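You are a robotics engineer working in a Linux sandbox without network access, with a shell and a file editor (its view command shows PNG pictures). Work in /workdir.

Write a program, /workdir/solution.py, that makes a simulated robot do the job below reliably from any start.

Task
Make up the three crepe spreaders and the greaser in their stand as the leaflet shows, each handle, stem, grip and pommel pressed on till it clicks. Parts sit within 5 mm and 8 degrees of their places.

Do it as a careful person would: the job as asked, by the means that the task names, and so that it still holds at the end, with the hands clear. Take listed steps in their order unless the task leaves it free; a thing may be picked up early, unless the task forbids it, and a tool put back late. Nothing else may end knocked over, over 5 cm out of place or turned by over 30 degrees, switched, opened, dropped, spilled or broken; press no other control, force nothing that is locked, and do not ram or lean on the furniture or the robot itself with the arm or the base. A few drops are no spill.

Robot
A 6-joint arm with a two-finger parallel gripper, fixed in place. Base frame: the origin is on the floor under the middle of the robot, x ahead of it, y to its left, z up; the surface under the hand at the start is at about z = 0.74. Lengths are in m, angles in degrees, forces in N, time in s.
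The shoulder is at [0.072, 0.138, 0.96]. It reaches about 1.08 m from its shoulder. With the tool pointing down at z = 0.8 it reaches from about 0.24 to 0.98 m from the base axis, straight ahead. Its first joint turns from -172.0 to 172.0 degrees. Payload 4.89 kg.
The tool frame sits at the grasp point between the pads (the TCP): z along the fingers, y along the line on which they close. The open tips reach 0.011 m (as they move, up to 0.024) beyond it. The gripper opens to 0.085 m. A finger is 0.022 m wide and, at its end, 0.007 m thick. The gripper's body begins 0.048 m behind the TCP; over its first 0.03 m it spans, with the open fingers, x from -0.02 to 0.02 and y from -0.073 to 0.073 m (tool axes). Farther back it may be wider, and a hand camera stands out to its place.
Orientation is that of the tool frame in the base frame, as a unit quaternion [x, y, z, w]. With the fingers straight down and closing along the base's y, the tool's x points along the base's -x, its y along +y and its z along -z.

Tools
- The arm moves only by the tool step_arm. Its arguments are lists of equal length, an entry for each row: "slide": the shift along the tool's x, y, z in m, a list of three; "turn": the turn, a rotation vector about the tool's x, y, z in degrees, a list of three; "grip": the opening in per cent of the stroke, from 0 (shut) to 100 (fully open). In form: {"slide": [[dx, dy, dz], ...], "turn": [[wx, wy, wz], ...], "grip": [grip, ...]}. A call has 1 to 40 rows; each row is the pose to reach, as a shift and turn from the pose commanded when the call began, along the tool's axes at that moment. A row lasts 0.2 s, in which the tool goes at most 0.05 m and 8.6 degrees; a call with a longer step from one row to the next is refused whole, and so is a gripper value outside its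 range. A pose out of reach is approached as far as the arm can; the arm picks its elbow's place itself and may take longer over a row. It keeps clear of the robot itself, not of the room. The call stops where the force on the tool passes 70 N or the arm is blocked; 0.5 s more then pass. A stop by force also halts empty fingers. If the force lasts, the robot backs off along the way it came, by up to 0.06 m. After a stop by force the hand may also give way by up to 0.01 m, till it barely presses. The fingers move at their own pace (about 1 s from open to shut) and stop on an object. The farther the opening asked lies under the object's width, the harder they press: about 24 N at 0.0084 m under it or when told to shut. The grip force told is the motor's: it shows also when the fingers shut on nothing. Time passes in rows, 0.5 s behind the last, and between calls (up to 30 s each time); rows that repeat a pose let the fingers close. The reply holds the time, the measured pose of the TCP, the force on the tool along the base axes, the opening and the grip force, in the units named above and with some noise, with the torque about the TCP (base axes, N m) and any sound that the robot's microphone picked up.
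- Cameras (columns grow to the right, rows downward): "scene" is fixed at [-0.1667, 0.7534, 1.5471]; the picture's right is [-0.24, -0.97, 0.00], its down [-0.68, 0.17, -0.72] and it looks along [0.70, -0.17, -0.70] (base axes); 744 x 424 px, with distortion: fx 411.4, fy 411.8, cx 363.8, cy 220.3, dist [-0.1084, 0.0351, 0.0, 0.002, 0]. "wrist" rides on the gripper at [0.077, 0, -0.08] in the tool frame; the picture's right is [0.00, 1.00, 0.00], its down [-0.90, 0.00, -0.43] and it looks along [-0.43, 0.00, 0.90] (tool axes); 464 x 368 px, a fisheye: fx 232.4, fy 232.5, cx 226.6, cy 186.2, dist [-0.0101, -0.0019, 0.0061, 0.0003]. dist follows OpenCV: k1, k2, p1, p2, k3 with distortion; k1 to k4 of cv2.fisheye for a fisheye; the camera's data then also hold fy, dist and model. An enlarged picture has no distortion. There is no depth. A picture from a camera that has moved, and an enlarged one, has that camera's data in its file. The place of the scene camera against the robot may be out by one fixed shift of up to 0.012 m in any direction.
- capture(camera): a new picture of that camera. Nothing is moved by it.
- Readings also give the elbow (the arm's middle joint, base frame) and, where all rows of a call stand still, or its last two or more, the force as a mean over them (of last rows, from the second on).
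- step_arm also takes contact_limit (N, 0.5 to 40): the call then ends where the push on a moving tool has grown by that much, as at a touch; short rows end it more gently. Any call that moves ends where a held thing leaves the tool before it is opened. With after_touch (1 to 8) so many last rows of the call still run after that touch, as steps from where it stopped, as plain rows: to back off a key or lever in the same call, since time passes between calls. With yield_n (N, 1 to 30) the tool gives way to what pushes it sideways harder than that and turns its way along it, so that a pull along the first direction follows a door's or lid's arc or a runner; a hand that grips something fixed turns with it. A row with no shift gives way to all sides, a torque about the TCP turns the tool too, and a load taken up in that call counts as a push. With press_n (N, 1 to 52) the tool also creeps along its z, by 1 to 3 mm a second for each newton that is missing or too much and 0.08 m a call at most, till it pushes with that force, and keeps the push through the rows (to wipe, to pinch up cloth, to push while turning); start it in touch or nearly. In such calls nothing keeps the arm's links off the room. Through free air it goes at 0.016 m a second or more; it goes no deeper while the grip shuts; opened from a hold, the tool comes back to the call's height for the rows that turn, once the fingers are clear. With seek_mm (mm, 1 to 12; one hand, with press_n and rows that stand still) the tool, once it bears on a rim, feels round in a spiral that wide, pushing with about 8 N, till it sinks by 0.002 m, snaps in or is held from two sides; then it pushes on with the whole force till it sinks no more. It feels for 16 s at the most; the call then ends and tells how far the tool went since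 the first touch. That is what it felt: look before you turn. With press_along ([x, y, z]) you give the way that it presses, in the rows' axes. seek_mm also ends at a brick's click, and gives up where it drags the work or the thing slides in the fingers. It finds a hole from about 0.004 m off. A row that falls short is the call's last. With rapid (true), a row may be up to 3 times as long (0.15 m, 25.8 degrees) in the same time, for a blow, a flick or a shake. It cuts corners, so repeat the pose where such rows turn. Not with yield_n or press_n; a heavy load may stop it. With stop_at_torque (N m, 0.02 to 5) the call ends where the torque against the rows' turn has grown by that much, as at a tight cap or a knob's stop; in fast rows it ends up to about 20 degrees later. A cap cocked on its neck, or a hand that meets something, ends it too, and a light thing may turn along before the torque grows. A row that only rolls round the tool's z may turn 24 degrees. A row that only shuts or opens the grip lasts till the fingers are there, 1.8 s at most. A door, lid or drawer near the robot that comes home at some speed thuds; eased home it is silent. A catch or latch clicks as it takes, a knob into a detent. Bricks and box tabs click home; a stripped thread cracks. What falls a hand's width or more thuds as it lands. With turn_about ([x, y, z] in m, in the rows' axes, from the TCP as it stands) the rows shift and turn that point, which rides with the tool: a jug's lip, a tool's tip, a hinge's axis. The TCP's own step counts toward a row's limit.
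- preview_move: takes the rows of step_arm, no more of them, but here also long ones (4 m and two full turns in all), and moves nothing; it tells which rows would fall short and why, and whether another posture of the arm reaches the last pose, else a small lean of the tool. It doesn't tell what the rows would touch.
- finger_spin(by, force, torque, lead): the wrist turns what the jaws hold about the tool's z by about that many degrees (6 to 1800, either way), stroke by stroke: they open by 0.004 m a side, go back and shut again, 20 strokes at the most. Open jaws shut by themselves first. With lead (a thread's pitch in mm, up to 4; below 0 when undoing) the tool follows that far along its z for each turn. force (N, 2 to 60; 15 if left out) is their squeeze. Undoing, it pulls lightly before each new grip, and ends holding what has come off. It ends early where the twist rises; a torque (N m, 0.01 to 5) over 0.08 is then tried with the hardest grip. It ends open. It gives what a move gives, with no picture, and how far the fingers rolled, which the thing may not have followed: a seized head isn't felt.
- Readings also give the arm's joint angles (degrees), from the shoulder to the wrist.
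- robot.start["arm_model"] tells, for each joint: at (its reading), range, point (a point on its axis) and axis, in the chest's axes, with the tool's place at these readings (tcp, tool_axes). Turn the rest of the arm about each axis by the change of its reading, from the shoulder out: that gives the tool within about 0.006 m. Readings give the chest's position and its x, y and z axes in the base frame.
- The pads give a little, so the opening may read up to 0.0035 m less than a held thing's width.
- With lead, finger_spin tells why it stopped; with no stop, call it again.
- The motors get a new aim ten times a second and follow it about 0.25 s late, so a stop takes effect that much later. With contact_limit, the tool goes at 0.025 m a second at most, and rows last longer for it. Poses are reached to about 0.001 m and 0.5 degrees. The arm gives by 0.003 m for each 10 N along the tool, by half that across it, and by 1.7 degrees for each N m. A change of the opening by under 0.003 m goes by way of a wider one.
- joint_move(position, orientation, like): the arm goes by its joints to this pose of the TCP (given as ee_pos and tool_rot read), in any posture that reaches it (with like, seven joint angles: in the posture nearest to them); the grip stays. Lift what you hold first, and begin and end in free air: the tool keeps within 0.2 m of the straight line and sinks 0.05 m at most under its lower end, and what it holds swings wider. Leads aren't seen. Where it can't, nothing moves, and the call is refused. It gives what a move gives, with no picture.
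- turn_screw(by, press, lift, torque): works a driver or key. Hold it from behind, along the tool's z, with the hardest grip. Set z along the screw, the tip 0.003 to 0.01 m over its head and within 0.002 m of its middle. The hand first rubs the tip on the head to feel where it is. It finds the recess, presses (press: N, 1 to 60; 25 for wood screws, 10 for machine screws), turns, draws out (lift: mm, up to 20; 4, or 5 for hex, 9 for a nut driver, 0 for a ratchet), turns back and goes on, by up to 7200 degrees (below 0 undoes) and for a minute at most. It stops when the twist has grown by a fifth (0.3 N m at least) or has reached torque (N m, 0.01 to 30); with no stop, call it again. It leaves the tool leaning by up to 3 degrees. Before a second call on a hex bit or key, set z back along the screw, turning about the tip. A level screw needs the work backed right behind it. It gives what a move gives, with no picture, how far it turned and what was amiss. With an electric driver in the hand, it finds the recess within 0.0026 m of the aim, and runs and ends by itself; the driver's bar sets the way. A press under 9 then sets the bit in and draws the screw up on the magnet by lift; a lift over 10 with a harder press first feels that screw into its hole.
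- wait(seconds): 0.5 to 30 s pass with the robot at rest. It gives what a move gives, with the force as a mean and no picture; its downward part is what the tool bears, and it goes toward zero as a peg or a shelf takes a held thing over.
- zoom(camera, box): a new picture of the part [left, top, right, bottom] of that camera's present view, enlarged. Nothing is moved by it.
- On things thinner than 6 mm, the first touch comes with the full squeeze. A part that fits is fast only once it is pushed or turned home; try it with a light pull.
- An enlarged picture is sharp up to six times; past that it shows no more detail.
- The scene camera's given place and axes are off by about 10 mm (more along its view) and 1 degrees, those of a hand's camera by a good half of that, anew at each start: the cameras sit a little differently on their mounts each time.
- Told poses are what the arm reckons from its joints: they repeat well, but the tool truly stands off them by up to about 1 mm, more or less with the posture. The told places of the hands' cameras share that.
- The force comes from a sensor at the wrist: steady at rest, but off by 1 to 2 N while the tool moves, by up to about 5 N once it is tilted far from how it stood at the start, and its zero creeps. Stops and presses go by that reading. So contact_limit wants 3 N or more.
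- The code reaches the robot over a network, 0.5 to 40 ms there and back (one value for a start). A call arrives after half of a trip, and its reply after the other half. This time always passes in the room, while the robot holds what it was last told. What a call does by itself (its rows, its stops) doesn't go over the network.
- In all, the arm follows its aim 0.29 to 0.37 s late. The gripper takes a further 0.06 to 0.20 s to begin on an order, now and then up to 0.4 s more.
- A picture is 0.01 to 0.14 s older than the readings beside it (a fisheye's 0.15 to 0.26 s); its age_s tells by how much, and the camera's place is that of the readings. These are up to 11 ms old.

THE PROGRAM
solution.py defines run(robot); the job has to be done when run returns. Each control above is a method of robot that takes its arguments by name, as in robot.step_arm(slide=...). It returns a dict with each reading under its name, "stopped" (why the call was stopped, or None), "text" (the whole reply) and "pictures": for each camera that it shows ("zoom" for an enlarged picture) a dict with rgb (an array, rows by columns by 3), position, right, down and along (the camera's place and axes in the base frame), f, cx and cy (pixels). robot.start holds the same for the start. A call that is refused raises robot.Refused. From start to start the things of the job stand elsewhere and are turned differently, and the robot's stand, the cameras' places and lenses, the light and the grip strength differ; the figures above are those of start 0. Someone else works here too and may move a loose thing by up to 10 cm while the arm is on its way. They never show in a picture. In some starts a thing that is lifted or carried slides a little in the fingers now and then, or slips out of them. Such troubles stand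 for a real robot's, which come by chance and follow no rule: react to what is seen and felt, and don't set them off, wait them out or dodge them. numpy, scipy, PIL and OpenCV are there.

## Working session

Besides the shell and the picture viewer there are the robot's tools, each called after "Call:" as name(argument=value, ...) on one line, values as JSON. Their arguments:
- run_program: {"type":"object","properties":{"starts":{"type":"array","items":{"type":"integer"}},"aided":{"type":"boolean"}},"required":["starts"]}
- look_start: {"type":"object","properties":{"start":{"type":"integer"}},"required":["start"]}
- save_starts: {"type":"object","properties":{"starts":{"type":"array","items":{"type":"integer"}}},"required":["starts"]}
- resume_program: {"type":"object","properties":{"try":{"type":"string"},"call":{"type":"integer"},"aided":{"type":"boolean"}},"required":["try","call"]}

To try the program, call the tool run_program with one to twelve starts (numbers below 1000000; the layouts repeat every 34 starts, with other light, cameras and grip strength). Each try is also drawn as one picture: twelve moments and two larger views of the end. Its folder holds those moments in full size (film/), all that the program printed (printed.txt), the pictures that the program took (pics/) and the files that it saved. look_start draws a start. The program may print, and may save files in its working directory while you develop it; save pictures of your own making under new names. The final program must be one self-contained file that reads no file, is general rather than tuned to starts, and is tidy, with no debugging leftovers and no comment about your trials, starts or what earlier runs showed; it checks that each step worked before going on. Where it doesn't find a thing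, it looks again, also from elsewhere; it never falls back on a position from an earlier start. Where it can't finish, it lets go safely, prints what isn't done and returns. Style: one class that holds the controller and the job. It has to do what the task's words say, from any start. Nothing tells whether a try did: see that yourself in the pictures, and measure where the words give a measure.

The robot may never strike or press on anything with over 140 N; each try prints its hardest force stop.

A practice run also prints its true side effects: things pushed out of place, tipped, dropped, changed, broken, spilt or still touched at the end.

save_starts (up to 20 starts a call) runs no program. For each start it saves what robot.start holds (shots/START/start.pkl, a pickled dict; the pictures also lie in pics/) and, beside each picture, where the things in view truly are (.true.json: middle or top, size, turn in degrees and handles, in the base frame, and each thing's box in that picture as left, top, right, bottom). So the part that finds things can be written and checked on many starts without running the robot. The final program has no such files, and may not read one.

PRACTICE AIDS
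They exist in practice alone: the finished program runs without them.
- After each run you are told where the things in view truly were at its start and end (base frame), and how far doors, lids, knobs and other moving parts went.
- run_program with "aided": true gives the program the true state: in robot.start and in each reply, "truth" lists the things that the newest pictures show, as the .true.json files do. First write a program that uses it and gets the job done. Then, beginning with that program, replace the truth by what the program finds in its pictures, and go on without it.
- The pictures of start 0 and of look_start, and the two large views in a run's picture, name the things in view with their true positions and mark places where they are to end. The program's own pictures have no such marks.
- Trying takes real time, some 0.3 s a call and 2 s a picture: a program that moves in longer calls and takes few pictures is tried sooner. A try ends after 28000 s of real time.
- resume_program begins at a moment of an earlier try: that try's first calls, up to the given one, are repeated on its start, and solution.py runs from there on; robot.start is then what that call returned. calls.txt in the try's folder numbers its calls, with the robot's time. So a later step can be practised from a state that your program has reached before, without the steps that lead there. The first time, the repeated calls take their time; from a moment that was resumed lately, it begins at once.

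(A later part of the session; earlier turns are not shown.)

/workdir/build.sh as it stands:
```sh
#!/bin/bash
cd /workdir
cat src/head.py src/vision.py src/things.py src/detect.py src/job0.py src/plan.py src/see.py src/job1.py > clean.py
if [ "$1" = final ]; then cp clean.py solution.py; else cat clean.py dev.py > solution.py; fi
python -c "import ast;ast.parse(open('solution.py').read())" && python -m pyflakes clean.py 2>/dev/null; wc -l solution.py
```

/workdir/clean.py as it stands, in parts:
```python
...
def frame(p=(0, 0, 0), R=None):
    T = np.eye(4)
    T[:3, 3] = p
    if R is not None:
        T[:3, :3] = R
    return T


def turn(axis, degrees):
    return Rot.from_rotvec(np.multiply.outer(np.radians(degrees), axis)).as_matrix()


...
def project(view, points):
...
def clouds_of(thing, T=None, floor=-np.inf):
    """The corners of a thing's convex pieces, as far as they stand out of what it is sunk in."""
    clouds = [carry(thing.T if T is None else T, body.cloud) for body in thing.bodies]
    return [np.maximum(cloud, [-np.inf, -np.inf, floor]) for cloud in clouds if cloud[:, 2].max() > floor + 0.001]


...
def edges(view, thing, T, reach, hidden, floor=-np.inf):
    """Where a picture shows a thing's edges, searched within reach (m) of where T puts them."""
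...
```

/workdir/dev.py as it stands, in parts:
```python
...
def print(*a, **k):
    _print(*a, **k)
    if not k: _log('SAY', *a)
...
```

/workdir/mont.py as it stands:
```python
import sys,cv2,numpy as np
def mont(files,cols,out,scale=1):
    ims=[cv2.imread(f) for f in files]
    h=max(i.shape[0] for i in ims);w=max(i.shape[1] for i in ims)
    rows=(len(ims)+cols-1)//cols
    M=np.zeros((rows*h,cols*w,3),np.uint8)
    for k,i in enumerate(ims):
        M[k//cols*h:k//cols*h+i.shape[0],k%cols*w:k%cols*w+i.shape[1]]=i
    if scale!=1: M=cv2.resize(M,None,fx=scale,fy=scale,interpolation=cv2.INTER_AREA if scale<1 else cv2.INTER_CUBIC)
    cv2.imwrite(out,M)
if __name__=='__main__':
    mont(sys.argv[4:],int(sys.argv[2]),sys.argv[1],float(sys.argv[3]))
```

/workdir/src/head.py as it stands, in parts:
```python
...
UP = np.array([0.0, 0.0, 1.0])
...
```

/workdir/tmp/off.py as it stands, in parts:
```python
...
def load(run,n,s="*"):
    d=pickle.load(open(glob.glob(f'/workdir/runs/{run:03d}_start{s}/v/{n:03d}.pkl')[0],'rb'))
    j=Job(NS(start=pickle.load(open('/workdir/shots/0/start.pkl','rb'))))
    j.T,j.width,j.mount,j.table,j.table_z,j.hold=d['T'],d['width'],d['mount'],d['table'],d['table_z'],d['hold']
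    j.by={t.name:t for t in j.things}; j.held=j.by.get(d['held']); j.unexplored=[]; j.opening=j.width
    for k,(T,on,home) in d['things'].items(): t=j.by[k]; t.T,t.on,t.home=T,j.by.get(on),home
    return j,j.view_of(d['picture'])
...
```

```bash
cd /workdir && cat src/job1.py
```

```text
    # ------------------------------------------------------------ picking and placing

    def free_spots(self, part):
        """Places on the table, nearest to a part first, where there is room to set it down."""
        middle = self.azimuth(self.stand.T[:3, 3])
        spots = np.array([self.spot(middle + side, radius) for side in range(-45, 46, 5)
                          for radius in np.arange(0.45, 0.86, 0.05)])
        span = np.linalg.norm(part.bodies[0].cloud[:, :2], axis=1).max() + 0.035
        around = spots[:, None] + turn(UP, np.arange(0, 360, 30))[:, :, 0] * span
        seen = np.max([sample(colour_map(view, 'table'), project(view, around)) for view in self.overviews], 0)
        others = [solid for thing in self.things if thing.T is not None and thing is not part
                  for solid in solids_of(thing, thing.T)]
        spots = spots[(seen.min(1) > 0.5) & (gap_to(others, spots[:, None], span) > 0.01)]
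        return spots[np.argsort(np.linalg.norm(spots - part.T[:3, 3], axis=1))]

    def choose_move(self, part):
        """How to take a part to its seat; or, where no one grasp serves, to a spot from which one does."""
        seat = self.seat_of(part)
        for self.daring in (0.0, 0.002):
            plan = self.plan_move(part, part.T, seat)
            if plan:
                return plan, None
            for spot in self.free_spots(part)[:40:4]:
                goal = frame(spot, turn(UP, self.azimuth(spot)))
                plan = self.plan_move(part, goal, seat) and self.plan_move(part, part.T, goal)
                if plan:
                    return plan, goal
        raise RuntimeError(f'no grasp reaches the {part.name}')

    def pick(self, part, pose):
        """Grips a part from the tool pose given and lifts it; tells whether it is held."""
        opening = part.width + FINGER_GAP
        if not self.travel(raised(pose, HOVER), opening):
            return False
        believed = part.T
        self.notice(self.look(carry(part.T, part.middle), 0.13))
        if part.T is None:
            return False
        if not (self.measure(part, reach=0.002, lean=5) if part.on else self.measure(part)):
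            self.forget(part.on if part.on is self.rack else part)
            return False
        moved = part.T @ np.linalg.inv(believed) @ pose
        balls = hand_balls(opening, tip_reach(part.width))
        way = np.stack([raised(moved, HOVER * share) for share in np.linspace(0, 1, 5)])
        if apart(pose, moved)[0] > 0.015 or self.room(way, balls, self.solids(), False).min() < -self.daring - 0.002:
            return False
        self.settle(raised(moved, HOVER), 0.0015)
        self.slide(moved, 0.005, contact_limit=5)
        if apart(self.T, moved)[0] < 0.004:
            self.settle(moved, 0.0007)
            self.fingers(0.0)
            if least_width(part) < self.width < part.width + 0.003:
                self.held, self.hold, part.on = part, np.linalg.inv(self.T) @ part.T, None
                self.slide(raised(self.T, HOVER), 0.01, rest=1)
                return not self.lost_hold()
            self.fingers(opening)
        self.slide(raised(moved, HOVER), 0.01)
        return False

    def gauge_hold(self):
        """Sees how the part sits in the fingers now; tells whether that could be seen."""
        part, T = self.held, self.T @ self.hold
        view = self.look(np.concatenate(clouds_of(part, T)), 0.015)
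        pads = self.T @ frame([0, 0, tip_reach(part.width) - PAD_DEPTH])
        model = as_held(part, self.hold, self.width)
        best = NS(share=0.0)
        for reach, swing, drop in ((0.002, 1, 0), (0.005, 4, 0), (0.005, 4, 0.008), (0.005, 4, -0.008),
                                   (0.012, 12, 0), (0.006, 6, 0.016), (0.006, 6, -0.016)):
            result = fit([view], model, raised(T, -drop), [reach, 0.0005, reach, 0.5, swing, 0.5], reach,
                         self.blends(part), about=pads)
            if result.count > 30 and 1 - result.share < 0.6 * (1 - best.share):
                best = result
            if best.share > 0.9:
                break
        if best.share < 0.65:
            return False
        self.hold, part.T = np.linalg.inv(self.T) @ best.T, best.T
        return True

    def put_pose(self, goal):
        """The tool pose that brings the held part to a goal, or None."""
        part = self.held
        return self.stance(part, goal, np.linalg.inv(self.hold), self.solids() + solids_of(part, goal))[0]

    def aim(self, near, goal):
        """The tool pose close to near that brings the held part exactly to the goal."""
        spin = yaw_of(np.linalg.inv(goal) @ near @ self.hold)
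        spin = 180 * round(spin / 180) if self.held.kind == 'bar' else spin
        return goal @ frame(R=turn(UP, spin)) @ np.linalg.inv(self.hold)

    def viewpoints(self, put):
        """Poses over the seat from which both the held part and the place where it goes in show well, best first."""
        part = self.held
        mouth = carry(self.seat_of(part), mouth_of(part))
        lens = self.lens @ self.mount
        view = NS(T=lens, f=200, centre=np.array([220, 220]), dist=None, rgb=np.zeros((440, 440)))
        clear = 1 - paint(view, hand_clouds(part.width) + clouds_of(part, self.hold), 2)
        foot = project(view, carry(self.hold, UP * [[0], [0.01], [0.03]]))
        ahead, aside = np.cross(put[:3, 1], UP), put[:3, 1]
        shifts = np.array([ahead * a + aside * b + UP * (part.depth + c) for a in (0, -0.02, 0.02, -0.04, 0.04)
                           for b in (0, -0.03, 0.03) for c in (0.02, 0.035, 0.05)])
        poses = np.stack([frame(shift) @ put for shift in shifts])
        cost = np.linalg.norm(shifts - shifts[0], axis=1) * 5
        for k, pose in enumerate(poses):
            view.T = pose @ lens
            cost[k] -= sample(clear, project(view, mouth)).mean()
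            if part.kind == 'handle':
                cost[k] += sample(paint(view, self.blends(part), 9), foot).mean()
            if part.kind == 'grip':
                cost[k] += sample(paint(view, self.blends(part.base), 3), project(view, mouth)).mean()
        balls, solids = self.balls(), self.solids()
        halfway = np.stack([frame(shift * [0.5, 0.5, 1]) @ put for shift in shifts])
        gap = np.min([self.room(way, balls, solids) for way in (poses, halfway)]
                     + [self.room(raised(poses, rise), balls, solids, False) for rise in (0.03, 0.06)], 0)
        order = np.argsort(cost + np.maximum(0.015 - gap, 0) * 50)
        return [*poses[order[gap[order] > 0.004][:3]], raised(put, HOVER)]

    def release(self, T):
        """Lets go of the held part, which stands at T, and lifts the hand."""
        part = self.held
        self.fingers(part.width + FINGER_GAP)
        self.held, part.T = None, T
        self.slide(raised(self.T, HOVER), 0.01, rest=1)

    def insert(self, part):
        """Takes the held part to its seat and works it in; tells whether it is in."""
        for ahead, aside, spin in np.multiply(PROBES, (0.002, 0.0012, 0.7) if part.kind == 'bar' else (0.003, 0.002, 0)):
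            put = self.put_pose(self.seat_of(part))
            if put is None or not any(self.held and self.travel(pose) for pose in self.viewpoints(put)):
                return False
            self.gauge_hold()
            self.measure_base(part)
            goal = self.aim(put, self.seat_of(part))
            if apart(put, goal)[0] > 0.012:
                continue
            shift = np.cross(put[:3, 1], UP) * ahead + put[:3, 1] * aside
            goal = nudged(goal, np.r_[shift, UP * np.radians(spin)], goal[:3, 3])
            self.slide(raised(goal, self.T[2, 3] - goal[2, 3]), 0.015)
            self.settle(raised(goal, part.depth + 0.003))
            if self.press(part, goal):
                return True
            if self.lost_hold():
                return False
            self.slide(raised(goal, part.depth + 0.02), 0.005)
        return False

    def measure_base(self, part):
        """Sees where the thing is that a part goes into or onto; failing that, where the stand is."""
        base = part.base
        mouth = carry(self.seat_of(part), mouth_of(part))
        if base.kind == 'handle':
            view = self.look(carry(base.T, UP * [[base.height], [base.height - 0.05]]), 0.02)
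            seen = self.measure(base, view, 0.001, lean=1)
        else:
            seen = base is not self.stand and self.measure(base.base if base.kind == 'stem' else base, reach=0.002)
        mouth[:, 2] = self.table_z + STAND_TOP
        return seen or any(self.measure(self.stand, self.look(mouth, margin), 0.003) for margin in (0.06, 0.2))

    def press(self, part, goal):
        """Lowers the held part into its seat and pushes ever harder till it clicks; tells whether it has gone in."""
        clicks = self.clicks
        for force in (4, 9, 22) if part.clicks else (4, 4):
            stopped = not self.slide(raised(goal, -0.002 - force / 2500), 0.0015, contact_limit=force)
            short = self.T[2, 3] - goal[2, 3]
            part.home = self.clicks > clicks and short < 0.004
            if self.width < least_width(part):
                return False
            if part.home or (not part.clicks and short < 0.003):
                return True
            if force == 9 and not (stopped and short < part.depth - 0.004):
                return False
        return short < part.depth / 2

    def push(self, part, force):
        """Presses on the top of a part with the shut fingers; tells whether it clicked."""
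        clicks = self.clicks
        lean = np.clip(self.T[2, 0] / 0.27, -1, 1)
        tips = self.T[:3, :3] @ [-0.009 * lean, 0, tip_reach(0)]
        pose = frame(carry(part.T, UP * part.height) - tips, self.T[:3, :3])
        self.opening = 0.0
        self.slide(raised(pose, 0.03), 0.004, rest=3)
        self.settle(raised(pose, 0.014), 0.0006)
        self.slide(raised(pose, -0.003 - force / 2500), 0.0015, contact_limit=force)
        self.slide(raised(pose, 0.03), 0.01)
        return self.clicks > clicks

    def confirm(self, part):
        """Checks that a part let go in its seat is home, and pushes it home if it is not."""
        seat = self.seat_of(part)
        part.on = part.base
        if part.clicks:
            part.home = part.home or self.push(part, 28) or self.push(part, 40)
            return part.home
        for pushed in (False, True):
            if not self.measure(part, reach=0.002, rise=0.003, lean=3):
                break
            if apart(seat, part.T)[0] < 0.004 and lean_of(part.T) < 3:
                part.T, part.home = frame([*part.T[:2, 3], seat[2, 3]], turn(UP, yaw_of(part.T))), True
                return True
            if not pushed:
                self.push(part, 6)
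        self.forget(part)
        return False

    def set_down(self, goal):
        """Stands the held part on the table."""
        put = self.put_pose(goal)
        if put is None or not self.travel(raised(put, HOVER)):
            return False
        self.gauge_hold()
        put = self.aim(put, goal)
        self.settle(raised(put, 0.01), 0.002)
        self.slide(raised(put, -0.004), 0.0015, contact_limit=4)
        if self.lost_hold():
            return False
        self.release(goal)
        return True

    def put_aside(self):
        """Frees the hand of a part that it cannot seat as it holds it."""
        for spot in self.free_spots(self.held)[:40:4]:
            if self.held is None or self.set_down(frame(spot, turn(UP, self.azimuth(spot)))):
                return
        raise RuntimeError('there is no place to set a part down')

    def install(self, part):
        for _ in range(10):
            self.survey([part], part.last_seen)
            plan, spot = self.choose_move(part)
            if not self.pick(part, plan.pick):
                continue
            self.gauge_hold()
            if spot is not None:
                self.set_down(spot)
            elif self.insert(part):
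                self.release(self.seat_of(part))
                if self.confirm(part):
                    return
            if self.held is not None:
                self.put_aside()
        raise RuntimeError(f'the {part.name} would not go into its place')

    # ------------------------------------------------------------ the job

    def explore(self):
        self.find_stand()
        self.find_leaflet()
        self.unexplored[0][1][2] = 0.2
        self.calibrate()
        self.survey(self.things)
        self.unexplored = []

    def withdraw(self):
        """Takes the hand well away from the work."""
        point = self.spot(self.azimuth(self.T[:3, 3]), 0.55)
        self.face(point, 0.55, [self.azimuth(point)], (15, 25))

    def run(self):
        try:
            self.explore()
            for part in self.parts:
                self.install(part)
        except (RuntimeError, self.robot.Refused) as trouble:
            print(f'Stopped: {trouble}.')
        self.withdraw()
        undone = [part.name for part in self.parts if not part.home]
        print('Not in place: ' + ', '.join(undone) + '.' if undone else 'The spreaders and the greaser are made up.')


def run(robot):
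    Job(robot).run()
```

```bash
cd /workdir && cat dev.py lg.sh sub.py tmp/off.py tmp/stats.py; ls runs | head -80; ls
```

```text
# ================================================================ DEV ONLY
import time as _time, pickle as _pickle, os as _os, traceback as _tb
np.set_printoptions(precision=2, suppress=True, linewidth=200)
_D = NS(n=0, views=[], job=None, truth={}, t0=_time.time(), fits=0)
def _pose(T): return f'{np.round(T[:3,3]*1e3,1)} y{yaw_of(T):.1f} l{lean_of(T):.1f}'
_D.file = open('log.txt', 'w', buffering=1); _D.was = {}; _D.rel = None
def _log(*a): print(f'[{getattr(_D,"time",0):.0f}s c{getattr(_D,"calls",0)}]', *a, file=_D.file)
_print = print
def print(*a, **k):
    _print(*a, **k)
    if not k: _log('SAY', *a)
def _watch(self, reply):
    for t in reply.get('truth') or []:
        n = t['name'].replace('spreader ', ''); c = np.array(t['centre'])
        if self.held is not None and self.held.name == n:
            rel = carry(np.linalg.inv(self.T), c)
            if _D.rel is not None and _D.rel[0] == n and np.linalg.norm(rel - _D.rel[1]) > 0.0035: _log('TRUTH SLID', n, (rel - _D.rel[1]) * 1e3); _D.rel = None
            if _D.rel is None or _D.rel[0] != n: _D.rel = (n, rel)
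            _D.was.pop(n, None)
        else:
            if _D.rel is not None and _D.rel[0] == n: _D.rel = None; _log('TRUTH LET GO', n, c * 1e3, np.array(t.get('size', 0)) * 1e3)
            if n in _D.was and np.linalg.norm(c - _D.was[n]) > 0.004: _log('TRUTH MOVED', n, _D.was[n] * 1e3, c * 1e3)
            _D.was[n] = c
_note = Job.note
def _note2(self, reply):
    _D.time = reply.get('time', 0)
    for t in reply.get('truth') or []: _D.truth[t['name'].replace('spreader ', '')] = t
    r = _note(self, reply); _watch(self, reply)
    if reply.get('stopped') or reply.get('heard'):
        _log('   ', _pose(self.T), 'F', reply['wrist_force'], 'w', reply['grip_width'], (reply.get('stopped') or '')[:70], reply.get('heard') or '')
    return r
Job.note = _note2
_view_of = Job.view_of
def _view_of2(self, picture):
    v = _view_of(self, picture); _D.n += 1; v.n = _D.n; v.marks = []
    _flush(); _D.views.append(v)
    _os.makedirs('v', exist_ok=True)
    _pickle.dump(dict(picture={k: x for k, x in picture.items()}, T=self.T, width=self.width, mount=self.mount, table=self.table, table_z=self.table_z,
                      held=self.held and self.held.name, hold=self.hold, things={t.name: (t.T, t.on and t.on.name, t.home) for t in self.things}), open(f'v/{v.n:03d}.pkl', 'wb'))
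    return v
Job.view_of = _view_of2
def _flush(keep=3):
    while len(_D.views) > keep:
        v = _D.views.pop(0)
        im = np.ascontiguousarray(v.rgb.astype(np.uint8)[..., ::-1])
        cs, _ = cv2.findContours(v.hand.copy(), cv2.RETR_LIST, cv2.CHAIN_APPROX_NONE); cv2.drawContours(im, cs, -1, (255, 0, 255), 1)
        for k, (pts, text, share) in enumerate(v.marks[-6:]):
            for u in pts[::2]:
                if abs(u).max() < 2000: cv2.circle(im, (int(round(u[0])), int(round(u[1]))), 0, (0, 255, 0) if share > 0.55 else (0, 0, 255), 2)
            cv2.putText(im, text, (3, 30 + 14 * k), 0, 0.45, (255, 255, 0), 1)
        cv2.putText(im, str(v.n), (3, 14), 0, 0.5, (0, 255, 255), 2)
        cv2.imwrite(f'v/{v.n:03d}.jpg', im)
_fit = fit
def fit(views, thing, T, slack, reach, covers=(), floor=-np.inf, about=None):
    r = _fit(views, thing, T, slack, reach, covers, floor, about)
    v = views[0]
    if hasattr(v, 'marks'):
        e = edges(v, thing, r.T, 0.0007, v.hand | paint(v, covers, 3), floor)
        v.marks.append((project(v, e.points), f'{thing.name} {r.share:.2f}/{r.count}', r.share))
        c = carry(r.T, thing.middle); t = _D.truth.get({'rack': 'drilled block'}.get(thing.name, thing.name))
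        _log(f'  v{v.n} fit {thing.name} {r.share:.2f}/{r.count} {_pose(r.T)} d{(c-carry(T,thing.middle))*1e3} a{apart(T,r.T)[1]:.1f}', f'err{(c-t["centre"])*1e3}' if t else '')
    return r
def _wrap(name, show=None):
    f = getattr(Job, name, None)
    if f is None: return
    def g(self, *a, **k):
        t = _time.process_time(); r = f(self, *a, **k)
        _log(name, *[x.name for x in a if hasattr(x, 'name')], show(self, r, a) if show else (r if isinstance(r, (bool, np.bool_, str)) else ''), f'cpu{_time.process_time()-t:.1f}')
        return r
    setattr(Job, name, g)
_wrap('calibrate', lambda s, r, a: f'{s.mount[:3,3]*1e3} {Rot.from_matrix(s.mount[:3,:3]).as_rotvec(degrees=True)} stand {_pose(s.stand.T)}')
_wrap('survey', lambda s, r, a: '\n' + '\n'.join(f'      {t.name} {t.T is not None and _pose(t.T)}' for t in s.things) if len(a[0]) > 5 else '')
_wrap('plan_move', lambda s, r, a: r and f'cost {r.cost:.1f} pick {_pose(r.pick)} put {_pose(r.put)}')
_wrap('press', lambda s, r, a: f'{r} off {(s.T[:3,3]-a[1][:3,3])*1e3}')
_wrap('gauge_hold', lambda s, r, a: f'{r} hold {s.hold[:3,3]*1e3} axis {s.hold[:3,2]*57.3}')
for _n in ('measure_base', 'put_aside', 'install', 'find_stand', 'find_leaflet', 'read_rack', 'forget', 'pick', 'place', 'insert', 'set_down', 'confirm', 'push'): _wrap(_n)
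PATIENCE = 130
_install = Job.install
def _install2(self, part):
    _D.mark = _D.time; _install(self, part); _D.mark = 1e9
Job.install = _install2
_route = Job.route
def _route2(self, goal, opening=None):
    r = _route(self, goal, opening)
    if r is None: _log('NO ROUTE', _pose(self.T), '->', _pose(goal))
    return r
Job.route = _route2
_examine = Job.examine
def _examine2(self, view, thing, *a, **k):
    r = _examine(self, view, thing, *a, **k); print(f'          fill {r.fill:.2f} shown {r.shown:.2f} good {r.good}', file=_D.file); return r
Job.examine = _examine2
class _Spy:
    def __init__(s, r): s.r = r; s.start = r.start; s.Refused = r.Refused
    def __getattr__(s, name):
        def call(**k):
            if getattr(_D, 'time', 0) - getattr(_D, 'mark', 1e9) > PATIENCE: raise Exception('DEV patience')
            reply = getattr(s.r, name)(**k); _D.calls = getattr(_D, 'calls', 0) + 1
            for t in reply.get('truth') or []: _D.truth[t['name'].replace('spreader ', '')] = t
            return reply
        return call
_run = run
def run(robot):
    try: _run(_Spy(robot))
    except Exception: _tb.print_exc(file=__import__('sys').stdout)
    _flush(0); print('real', round(_time.time() - _D.t0), 'cpu', round(_time.process_time()), 'views', _D.n)
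#!/bin/bash
# lg.sh run start from_time to_time
f=$(ls -d /workdir/runs/$(printf %03d $1)_start$2)/log.txt
grep -E "^\[|^[A-Z]" $f | grep -vE "\] (survey|measure_base|install|insert) .*(True|  )cpu" | sed -e 's/stopped in row \([0-9]*\): the force on the tool changed.*aske*/TOUCH r\1/' -e 's/ cpu[0-9.]*$//' -e 's/  */ /g' | awk -v a=${3:-0} -v b=${4:-99999} '{ if (match($0,/^\[[0-9]+s/)) t=substr($0,2,RLENGTH-2)+0; if (t>=a && t<=b) print }' | cut -c1-150
def sub(f,a,b,n=1):
    s=open(f).read(); assert a in s,(f,a); open(f,'w').write(s.replace(a,b,n))
def cut(f,a,b,new):
    s=open(f).read(); i=s.index(a); k=s.index(b,i+1) if b else len(s); open(f,'w').write(s[:i]+new+s[k:])
import pickle,json,time,sys,glob
exec(open('/workdir/clean.py').read())
np.set_printoptions(precision=2,suppress=True,linewidth=200)
def P(T): return f'{np.round(T[:3,3]*1e3,1)} y{yaw_of(T):.1f} l{lean_of(T):.1f}'
def load(run,n,s="*"):
    d=pickle.load(open(glob.glob(f'/workdir/runs/{run:03d}_start{s}/v/{n:03d}.pkl')[0],'rb'))
    j=Job(NS(start=pickle.load(open('/workdir/shots/0/start.pkl','rb'))))
    j.T,j.width,j.mount,j.table,j.table_z,j.hold=d['T'],d['width'],d['mount'],d['table'],d['table_z'],d['hold']
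    j.by={t.name:t for t in j.things}; j.held=j.by.get(d['held']); j.unexplored=[]; j.opening=j.width
    for k,(T,on,home) in d['things'].items(): t=j.by[k]; t.T,t.on,t.home=T,j.by.get(on),home
    return j,j.view_of(d['picture'])
def draw(v,thing,T,covers=(),floor=-np.inf,reach=0.002,scale=2):
    im=cv2.resize(v.rgb.astype(np.uint8)[...,::-1],None,fx=scale,fy=scale,interpolation=cv2.INTER_CUBIC)
    e=edges(v,thing,T,reach,v.hand|paint(v,covers,3),floor)
    for u in project(v,e.points): cv2.circle(im,tuple(int(x) for x in (u+0.5)*scale),1,(0,255,0),-1)
    for u in e.at[e.good]: cv2.circle(im,tuple(int(x) for x in (u+0.5)*scale),1,(0,0,255),-1)
    return im
exec(open('/workdir/tmp/off.py').read())
import collections,re
out=collections.defaultdict(lambda: collections.defaultdict(list))
for run in (11,12,13):
  for dd in sorted(glob.glob(f'runs/{run:03d}_start*')):
    s=int(dd.split('start')[1]); log=open(dd+('/log.txt' if run>11 else '/printed.txt')).read()
    seen=set()
    for m in re.finditer(r' v(\d+) fit ([a-z ]+) (\d\.\d\d)/(\d+) \[([^\]]*)\] y(\S+) l(\S+) .*?(?:err\[([^\]]*)\])?$',log,re.M):
        n,name=int(m[1]),m[2]
        if (n,name) in seen or name in('leaflet',) or n<11 or not m[8] and name!='rack': continue
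        if m[8] and np.linalg.norm([float(x) for x in m[8].split()])>3.5: continue
        if float(m[7])>1: continue
        seen.add((n,name))
        try: j,v=load(run,n,s)
        except Exception: continue
        t=j.by[name]; T=frame(np.array([float(x) for x in m[5].split()])/1e3,turn(UP,float(m[6])))
        if t is j.held and t.kind=='puck': continue
        if t.kind=='stand':
            msk=paint(v,clouds_of(t,T),-5)>(paint(v,[c for o in j.parts if o.T is not None for c in clouds_of(o,j.T@j.hold if o is j.held else None)],10)|v.hand)
        else:
            msk=paint(v,clouds_of(t,T,j.floor_of(t)),-3)>(v.hand|paint(v,j.covers(v,t,T),3))
        tint=tints(cv2.GaussianBlur(v.rgb,(0,0),1.2))-v.table
        key=t.kind if t.kind!='grip' else t.colour
        if msk.sum()>300: out[key][s].append(tint[msk][::max(1,msk.sum()//1500)])
        if t.on is None and t is not j.held and t.kind in('bar','grip','pommel','puck') and (t.T is not None):
            known=paint(v,[c for o in j.things if o.T is not None for c in clouds_of(o)],8)|v.hand
            ringm=paint(v,clouds_of(t,T),25)>(paint(v,clouds_of(t,T),5)|known)
            if ringm.sum()>300: out['table'][s].append(tint[ringm][::max(1,ringm.sum()//1500)])
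out={k:{s:np.concatenate(a) for s,a in d.items()} for k,d in out.items()}
pickle.dump(out,open('tmp/tints.pkl','wb'))
import matplotlib
001_start0
003_start0
004_start0
005_start0
006_start14
007_start0
008_start0
009_start0
010_start0
010_start2
010_start3
011_start0
011_start4
012_start1
012_start5
012_start6
012_start7
012_start8
012_start9
013_start10
013_start11
013_start12
013_start13
013_start14
013_start15
013_start16
013_start17
013_start18
013_start19
013_start2
013_start3
base.py
build.sh
clean.py
dev.py
lg.sh
mont.py
pics
runs
shots
solution.py
src
start0
sub.py
tmp
```

```bash
cd /workdir && ./lg.sh 13 19 | head -90; ls runs/013_start19 runs/013_start19/v | head -30
```

```text
[4s c4] v2 fit stand 0.99/366 [458.6 430.1 734. ] y133.4 l0.4 d[ 0.59 0.43 -5.98] a0.6 err[ 2.68 3.96 -5.98]
[4s c4] find_stand 
[8s c6] v3 fit leaflet 0.66/143 [526. 991.3 755.3] y-43.7 l0.4 d[-20.57 2.24 15.34] a1.0 
[8s c6] v3 fit leaflet 0.99/135 [ 506. 1009.9 755.1] y-43.6 l0.9 d[-10.02 -5.87 15.44] a1.2 
[8s c6] v3 fit leaflet 0.56/160 [567. 952.1 754.9] y-43.6 l0.5 d[-8.78 -9.85 14.96] a0.9 
[8s c6] v3 fit leaflet 0.69/124 [ 480.6 1034.9 755.5] y-43.9 l0.4 d[-7.41 -8.17 15.6 ] a1.1 
[8s c6] v3 fit leaflet 0.52/172 [596. 924.6 754.5] y-43.6 l0.5 d[ -9.08 -10.25 14.6 ] a0.9 
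[8s c6] find_leaflet 
[11s c8] v4 fit stand 0.99/366 [459.7 429.5 735.1] y133.6 l0.4 d[ 5.48 3.49 -4.89] a0.5 err[ 3.76 3.45 -4.89]
[18s c10] v5 fit stand 1.00/366 [453.3 429.9 734.1] y133.5 l0.8 d[-2.95 1.81 -5.89] a0.8 err[-2.48 3.83 -5.89]
[23s c12] v6 fit stand 0.99/396 [453.5 425.7 733.4] y133.3 l0.7 d[-2.95 -2.11 -6.61] a0.7 err[-2.48 -0.09 -6.61]
[30s c14] v7 fit stand 0.98/396 [458.2 429.6 733.7] y133.3 l0.6 d[-0.45 -0.62 -6.27] a0.6 err[ 2.2 3.46 -6.27]
[38s c16] v8 fit stand 1.00/396 [455.5 422.6 733.1] y133.4 l1.0 d[-1.1 -1.05 -6.86] a1.0 err[-0.75 -3.27 -6.86]
[43s c18] v9 fit stand 1.00/366 [460.8 423.2 734.4] y133.5 l0.8 d[ 2.01 -2.66 -5.59] a0.8 err[ 4.54 -2.82 -5.59]
[49s c20] v10 fit stand 0.99/396 [458.4 427.5 733.1] y133.4 l0.7 d[ 1.99 -0.68 -6.93] a0.7 err[ 2.46 1.34 -6.93]
[49s c20] calibrate [ 4.16 3.12 -6.11] [ 0.53 -0.63 -0.08] stand [456.2 425.5 739.4] y133.2 l0.0
[53s c23] v12 fit short bar 0.75/204 [431.9 676.2 739.5] y43.1 l0.3 d[6.23 4.71 0.06] a4.9 err[ 45.95 -34.85 -0.5 ]
[53s c24] v13 fit long bar 0.14/213 [385.2 712.9 739.4] y37.8 l0.0 d[ 0.44 0.29 -0. ] a1.8 err[ 175.21 -125.06 -0.57]
[53s c24] v13 fit medium bar 0.39/220 [374.9 702.4 739.4] y34.6 l0.0 d[-5.03 -6.71 -0.02] a1.4 err[-78.11 5.41 -0.58]
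[53s c24] v13 fit short bar 0.60/220 [387.3 711. 739.4] y34.7 l0.1 d[ 0.97 -2.83 -0.05] a1.3 err[ 1.36 -0.01 -0.61]
[53s c25] v14 fit long bar 0.95/220 [211.2 839.8 739.5] y80.9 l0.0 d[-0.31 -0.51 0.07] a0.1 err[ 1.2 1.76 -0.49]
[53s c25] v14 fit short bar 0.92/200 [206.6 810.1 739.5] y80.7 l0.2 d[2.65 7.23 0.06] a3.3 err[-179.48 99.09 -0.51]
[57s c28] v16 fit long bar 0.58/212 [387.3 711.5 739.5] y34.6 l0.2 d[ 0.18 -0.26 0.03] a1.6 err[ 177.37 -126.58 -0.53]
[57s c28] v16 fit medium bar 0.66/220 [384. 709.2 739.5] y34.6 l0.2 d[ 0.12 -0.18 0.04] a1.4 err[-68.92 12.15 -0.53]
[57s c28] v16 fit short bar 1.00/220 [385.9 710.5 739.5] y34.6 l0.2 d[ 0.46 -0.13 0.03] a1.6 err[-0.02 -0.54 -0.54]
[62s c33] v20 fit red grip 0.96/106 [590.8 582. 739.4] y-0.0 l0.1 d[-0.39 -0.38 -0.02] a0.1 err[-0.17 0.02 -0.83]
[62s c34] v21 fit black pommel 0.56/112 [874.9 607.4 739.4] y0.0 l0.0 d[-4.89 -0.94 -0.04] a0.0 err[-0.09 -1.63 -0.45]
[67s c37] v23 fit blue grip 0.96/112 [757.9 323.3 739.4] y-0.0 l0.1 d[ 0.23 -0.65 -0.03] a0.1 err[-0.07 0.3 -0.84]
[71s c40] v25 fit rack 0.75/195 [746.7 452.3 739.6] y135.4 l0.0 d[-1.36 -0.26 0.12] a0.4 err[ 1.72 -0.68 -0.45]
[71s c41] v26 fit green grip 1.00/108 [599. 283.7 739.4] y-0.0 l0.1 d[-0.04 -0.21 -0.07] a0.1 err[ 0.97 -0.32 -0.88]
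[71s c42] v27 fit felt puck 1.00/220 [623.9 183.9 739.7] y-0.0 l0.1 d[-0.09 -0.05 0.25] a0.1 err[ 0.87 -1.08 -0.31]
[76s c44] v28 fit rack 0.80/220 [744.5 452.7 739.8] y135.2 l0.1 d[-2.21 0.31 0.25] a0.1 err[-0.49 -0.36 -0.19]
[76s c44] v28 fit long handle 1.00/132 [721.8 475.8 747.8] y-44.8 l0.2 d[ 0.06 0.89 -0.02] a0.2 err[ 0.17 -0.3 -0.19]
[76s c44] v28 fit medium handle 0.55/108 [680.4 516.4 747.9] y-44.8 l0.2 d[ 0.2 0.33 -0.01] a0.2 err[0.7 0.42 0.39]
[76s c44] v28 fit medium handle 0.55/108 [680.8 517.1 747.9] y-44.8 l0.3 d[ 0.37 0.66 -0.01] a0.2 err[0.87 0.75 0.39]
[76s c44] v28 fit short handle 1.00/83 [763.1 434.5 747.8] y-44.8 l0.2 d[ 0.25 0.19 -0.01] a0.2 err[ 0.31 -0.61 -0.23]
[76s c44] v28 fit greaser stem 0.85/59 [807.1 390.6 759.7] y-44.8 l0.3 d[ 0.12 -0.22 -0. ] a0.2 err[ 0.13 -1.59 -0.29]
[76s c44] read_rack 
[85s c48] v30 fit rack 0.90/198 [744.3 452.6 740. ] y-44.8 l0.1 d[-0.19 -0.03 0.22] a0.0 err[-0.68 -0.39 0.02]
[85s c48] v30 fit medium handle 0.00/0 [721.9 474.9 748.1] y-44.8 l0.1 d[0. 0. 0.] a0.0 err[ 41.93 -41.2 0.56]
[85s c48] v30 fit medium handle 0.00/0 [721.9 474.9 748.1] y-44.8 l0.1 d[0. 0. 0.] a0.0 err[ 41.93 -41.2 0.56]
[85s c48] read_rack 
[93s c51] v32 fit felt puck 0.00/120 [ 157.4 1150.8 739.4] y0.0 l0.0 d[0. 0. 0.] a0.0 err[-465.6 965.85 -0.56]
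[102s c53] v33 fit rack 0.94/200 [744.6 452.5 740.2] y-44.8 l0.1 d[ 0.34 -0.15 0.15] a0.0 err[-0.34 -0.54 0.18]
[102s c53] v33 fit medium handle 0.00/0 [722.2 474.7 748.2] y-44.8 l0.1 d[0. 0. 0.] a0.0 err[ 42.27 -41.36 0.72]
[102s c53] v33 fit medium handle 0.00/0 [722.2 474.7 748.2] y-44.8 l0.1 d[0. 0. 0.] a0.0 err[ 42.27 -41.36 0.72]
[102s c53] read_rack 
[114s c58] v36 fit rack 0.87/201 [744.6 452.3 740.2] y-44.8 l0.1 d[-0.07 -0.18 0.05] a0.0 err[-0.41 -0.72 0.22]
[114s c58] v36 fit medium handle 0.00/0 [722.1 474.5 748.3] y-44.8 l0.1 d[0. 0. 0.] a0.0 err[ 42.21 -41.55 0.77]
[114s c58] v36 fit medium handle 0.00/0 [722.1 474.5 748.3] y-44.8 l0.1 d[0. 0. 0.] a0.0 err[ 42.21 -41.55 0.77]
[114s c58] read_rack 
[119s c60] forget short bar 
[119s c62] v39 fit black pommel 0.57/131 [874.4 607.1 739.4] y0.0 l0.0 d[-4.21 -3.05 -0.03] a0.0 err[-0.58 -1.91 -0.44]
[123s c64] v40 fit rack 0.93/199 [744.4 452.5 740.3] y-44.8 l0.1 d[-0.19 0.23 0.12] a0.0 err[-0.61 -0.49 0.34]
[123s c64] v40 fit medium handle 0.00/0 [721.9 474.8 748.4] y-44.8 l0.1 d[0. 0. 0.] a0.0 err[ 42.02 -41.34 0.89]
[123s c64] v40 fit medium handle 0.00/0 [721.9 474.8 748.4] y-44.8 l0.1 d[0. 0. 0.] a0.0 err[ 42.02 -41.34 0.89]
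[123s c64] read_rack 
[127s c67] v42 fit black pommel 0.61/100 [876.9 608.5 739.4] y-0.0 l0.0 d[-1.16 -9.25 -0.05] a0.0 err[ 1.88 -0.46 -0.46]
[130s c69] v43 fit rack 0.93/199 [744.3 452.5 740.4] y-44.8 l0.1 d[-0.04 -0.05 0.04] a0.0 err[-0.65 -0.55 0.38]
[130s c69] v43 fit medium handle 0.00/0 [721.9 474.7 748.4] y-44.8 l0.1 d[0. 0. 0.] a0.0 err[ 41.99 -41.38 0.94]
[130s c69] v43 fit medium handle 0.00/0 [721.9 474.7 748.4] y-44.8 l0.1 d[0. 0. 0.] a0.0 err[ 41.99 -41.38 0.94]
[130s c69] read_rack 
[141s c73] v45 fit rack 0.87/199 [744.3 452.3 740.5] y-44.7 l0.1 d[-0.03 -0.22 0.09] a0.0 err[-0.67 -0.77 0.47]
[141s c73] v45 fit medium handle 0.00/0 [721.9 474.5 748.5] y-44.7 l0.1 d[0. 0. 0.] a0.0 err[ 41.94 -41.59 1.02]
[141s c73] v45 fit medium handle 0.00/0 [721.9 474.5 748.5] y-44.7 l0.1 d[0. 0. 0.] a0.0 err[ 41.94 -41.59 1.02]
[141s c73] read_rack 
[155s c78] v48 fit rack 0.90/200 [744.5 452.4 740.5] y-44.8 l0.1 d[0.23 0.19 0.02] a0.0 err[-0.44 -0.58 0.49]
[155s c78] v48 fit medium handle 0.00/0 [722.1 474.7 748.5] y-44.8 l0.1 d[0. 0. 0.] a0.0 err[ 42.19 -41.39 1.04]
[155s c78] v48 fit medium handle 0.00/0 [722.1 474.7 748.5] y-44.8 l0.1 d[0. 0. 0.] a0.0 err[ 42.19 -41.39 1.04]
[155s c78] read_rack 
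[167s c82] v50 fit rack 0.78/198 [744.6 452.4 740.5] y-44.8 l0.1 d[ 0.03 -0.02 0.03] a0.0 err[-0.41 -0.6 0.53]
[167s c82] v50 fit medium handle 0.00/0 [722.1 474.7 748.6] y-44.8 l0.1 d[0. 0. 0.] a0.0 err[ 42.24 -41.38 1.07]
[167s c82] v50 fit medium handle 0.00/0 [722.1 474.7 748.6] y-44.8 l0.1 d[0. 0. 0.] a0.0 err[ 42.24 -41.38 1.07]
[167s c82] read_rack 
[174s c85] v52 fit rack 0.06/197 [433.8 711.3 739.4] y6.4 l0.0 d[ 0.06 -0.51 -0. ] a2.6 err[-311.2 258.26 -0.56]
[182s c87] v53 fit rack 0.86/198 [744.3 452.2 740.5] y-44.8 l0.1 d[-0.27 -0.21 0.02] a0.0 err[-0.68 -0.81 0.54]
[182s c87] v53 fit medium handle 0.00/0 [721.9 474.5 748.6] y-44.8 l0.1 d[0. 0. 0.] a0.0 err[ 41.99 -41.57 1.09]
[182s c87] v53 fit medium handle 0.00/0 [721.9 474.5 748.6] y-44.8 l0.1 d[0. 0. 0.] a0.0 err[ 41.99 -41.57 1.09]
[182s c87] read_rack 
[189s c90] v55 fit black pommel 0.61/101 [875.7 607.3 739.4] y-0.0 l0.0 d[-7.09 2.21 -0.04] a0.0 err[ 0.67 -1.72 -0.45]
[196s c92] v56 fit rack 0.92/198 [744.3 452.2 740.5] y-44.8 l0.1 d[-0.02 -0.04 -0.05] a0.0 err[-0.7 -0.84 0.49]
[196s c92] v56 fit medium handle 0.00/0 [721.8 474.4 748.5] y-44.8 l0.1 d[0. 0. 0.] a0.0 err[ 41.97 -41.61 1.03]
[196s c92] v56 fit medium handle 0.00/0 [721.8 474.4 748.5] y-44.8 l0.1 d[0. 0. 0.] a0.0 err[ 41.97 -41.61 1.03]
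[196s c92] read_rack 
[213s c96] v58 fit rack 0.93/199 [744.4 452.1 740.6] y-44.7 l0.1 d[ 0.09 -0.05 0.07] a0.0 err[-0.61 -0.89 0.57]
[213s c96] v58 fit medium handle 0.00/0 [721.9 474.4 748.6] y-44.7 l0.1 d[0. 0. 0.] a0.0 err[ 42.04 -41.67 1.11]
[213s c96] v58 fit medium handle 0.00/0 [721.9 474.4 748.6] y-44.7 l0.1 d[0. 0. 0.] a0.0 err[ 42.04 -41.67 1.11]
[213s c96] read_rack 
[229s c100] v60 fit rack 0.87/201 [744.3 452.2 740.6] y-44.8 l0.1 d[-0.09 0.05 -0. ] a0.0 err[-0.7 -0.84 0.56]
[229s c100] v60 fit medium handle 0.00/0 [721.8 474.4 748.6] y-44.8 l0.1 d[0. 0. 0.] a0.0 err[ 41.97 -41.6 1.11]
runs/013_start19:
calls.txt
film
film.png
log.txt
pics
printed.txt
solution.py
v

runs/013_start19/v:
001.jpg
001.pkl
002.jpg
002.pkl
003.jpg
003.pkl
004.jpg
004.pkl
005.jpg
005.pkl
006.jpg
006.pkl
007.jpg
007.pkl
008.jpg
008.pkl
009.jpg
009.pkl
010.jpg
```

View /workdir/start0/pics/000_scene.png

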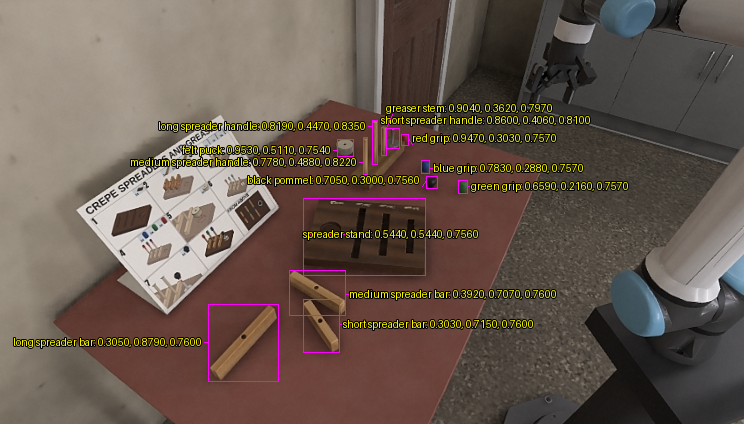

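```bash
cd /workdir && python mont.py tmp/m.png 3 1 runs/013_start19/v/0{11,12,13,14,15,16,21,28,39}.jpg && python -c "
import cv2;print(cv2.imread('/workdir/tmp/m.png').shape)"
```

```text
(1392, 1392, 3)
```

View /workdir/tmp/m.png

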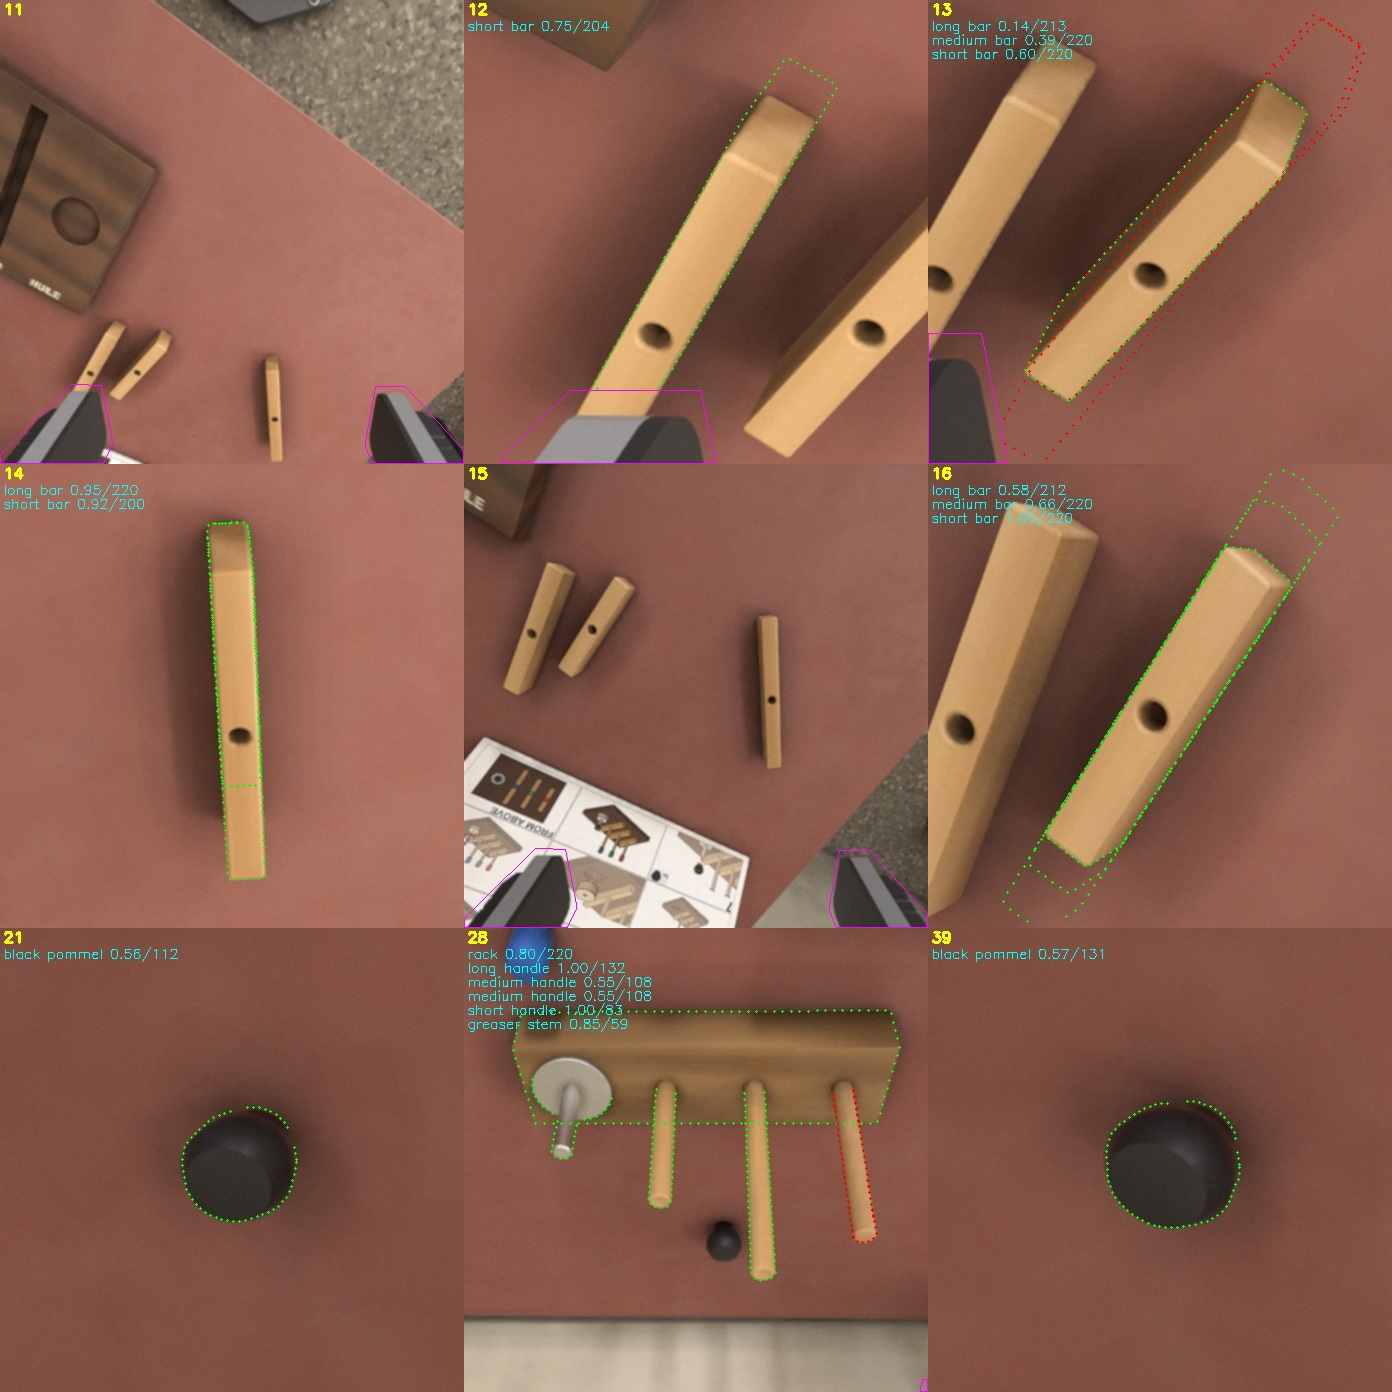

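```bash
cd /workdir && ./build.sh && cat > tmp/cases.py <<'E'
exec(open('/workdir/tmp/off.py').read())
import re
cases=[]
for run in (11,12,13):
  for dd in sorted(glob.glob(f'runs/{run:03d}_start*')):
    s=int(dd.split('start')[1]); log=open(dd+('/log.txt' if run>11 else '/printed.txt')).read()
    best={}
    for m in re.finditer(r' v(\d+) fit ([a-z ]+) (\d\.\d\d)/(\d+) \[([^\]]*)\] y(\S+) l(\S+) .*?(?:err\[([^\]]*)\])?$',log,re.M):
        n,name=int(m[1]),m[2]
        if name in('leaflet','stand') or n<11 or not m[8]: continue
        err=np.array([float(x) for x in m[8].split()])
        if np.linalg.norm(err)>3.5 or float(m[7])>1.0: continue
        if (n,name) in best and best[n,name]['share']>float(m[3]): continue
        best[n,name]=dict(run=run,s=s,n=n,name=name,share=float(m[3]),count=int(m[4]),T=frame(np.array([float(x) for x in m[5].split()])/1e3,turn(UP,float(m[6]))),err=err)
    for c in best.values():
        try: d=pickle.load(open(f'{dd}/v/{c["n"]:03d}.pkl','rb'))
        except Exception: continue
        c['state']='held' if d['held']==c['name'] else (d['things'][c['name']][1] or 'table')
        cases.append(c)
pickle.dump(cases,open('tmp/cases.pkl','wb'))
import collections
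g=collections.defaultdict(list)
for c in cases: g[c['name'].split()[-1],c['state'].split()[-1]].append(c['share'])
for k,v in sorted(g.items()): print(k,len(v),np.percentile(v,[0,5,25,50]))
E
python tmp/cases.py; du -sh runs; df -h . | tail -1
```

```text
1525 solution.py
('bar', 'held') 117 [0.75 0.9  0.96 0.98]
('bar', 'stand') 118 [0.95 0.97 1.   1.  ]
('bar', 'table') 125 [0.32 0.66 0.97 1.  ]
('grip', 'held') 114 [0.92 0.97 0.98 0.99]
('grip', 'table') 121 [0.74 0.86 0.97 1.  ]
('handle', 'bar') 57 [0.8  0.99 1.   1.  ]
('handle', 'held') 113 [0.89 0.98 1.   1.  ]
('handle', 'rack') 56 [0.81 0.9  0.95 0.97]
('handle', 'table') 59 [0.55 0.92 0.98 1.  ]
('pommel', 'held') 35 [0.84 0.9  0.92 0.93]
('pommel', 'table') 58 [0.21 0.35 0.68 0.76]
('puck', 'held') 34 [0.34 0.35 0.96 0.99]
('puck', 'stand') 54 [0.8  0.86 0.9  1.  ]
('puck', 'table') 47 [0.83 0.89 1.   1.  ]
('rack', 'table') 53 [0.58 0.72 0.8  0.85]
('stem', 'held') 36 [0.69 0.77 0.88 0.92]
('stem', 'rack') 18 [0.95 0.96 0.97 0.97]
('stem', 'table') 19 [0.74 0.75 0.78 0.83]
2.6G	runs
/dev/vda        252G  4.0G   78G   5% /
```

```bash
cd /workdir && cat > tmp/t1.py <<'E'
exec(open('/workdir/tmp/off.py').read())
cases=pickle.load(open('tmp/cases.pkl','rb'))
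cs=[c for c in cases if c['name']=='black pommel' and c['state']=='table']
cs.sort(key=lambda c:c['share'])
tiles=[]
for c in cs[:8]+cs[-4:]:
    j,v=load(c['run'],c['n'],c['s']); t=j.by[c['name']]
    uv=project(v,np.concatenate(clouds_of(t,c['T']))); m=(uv.max(0)+uv.min(0))/2; r=np.ptp(uv,axis=0).max()*0.7
    k=170/r
    im=cv2.warpAffine(np.clip(np.sqrt(v.rgb/255)*330-30,0,255).astype(np.uint8)[...,::-1],np.array([[k,0,170-k*m[0]],[0,k,170-k*m[1]]]),(340,340),flags=cv2.INTER_CUBIC)
    e=edges(v,t,c['T'],0.0007,v.hand)
    for u,g in zip(project(v,e.points),e.good): cv2.circle(im,tuple(int(x) for x in (u-m)*k+170),1,(0,255,0) if g else (0,0,255),-1)
    cv2.putText(im,f"{c['s']} {c['n']} {c['share']}",(3,14),0,0.5,(0,255,255),1)
    tiles.append(im)
cv2.imwrite('tmp/m.png',np.vstack([np.hstack(tiles[i:i+4]) for i in (0,4,8)]))
E
python tmp/t1.py
```

```text
(no output)
```

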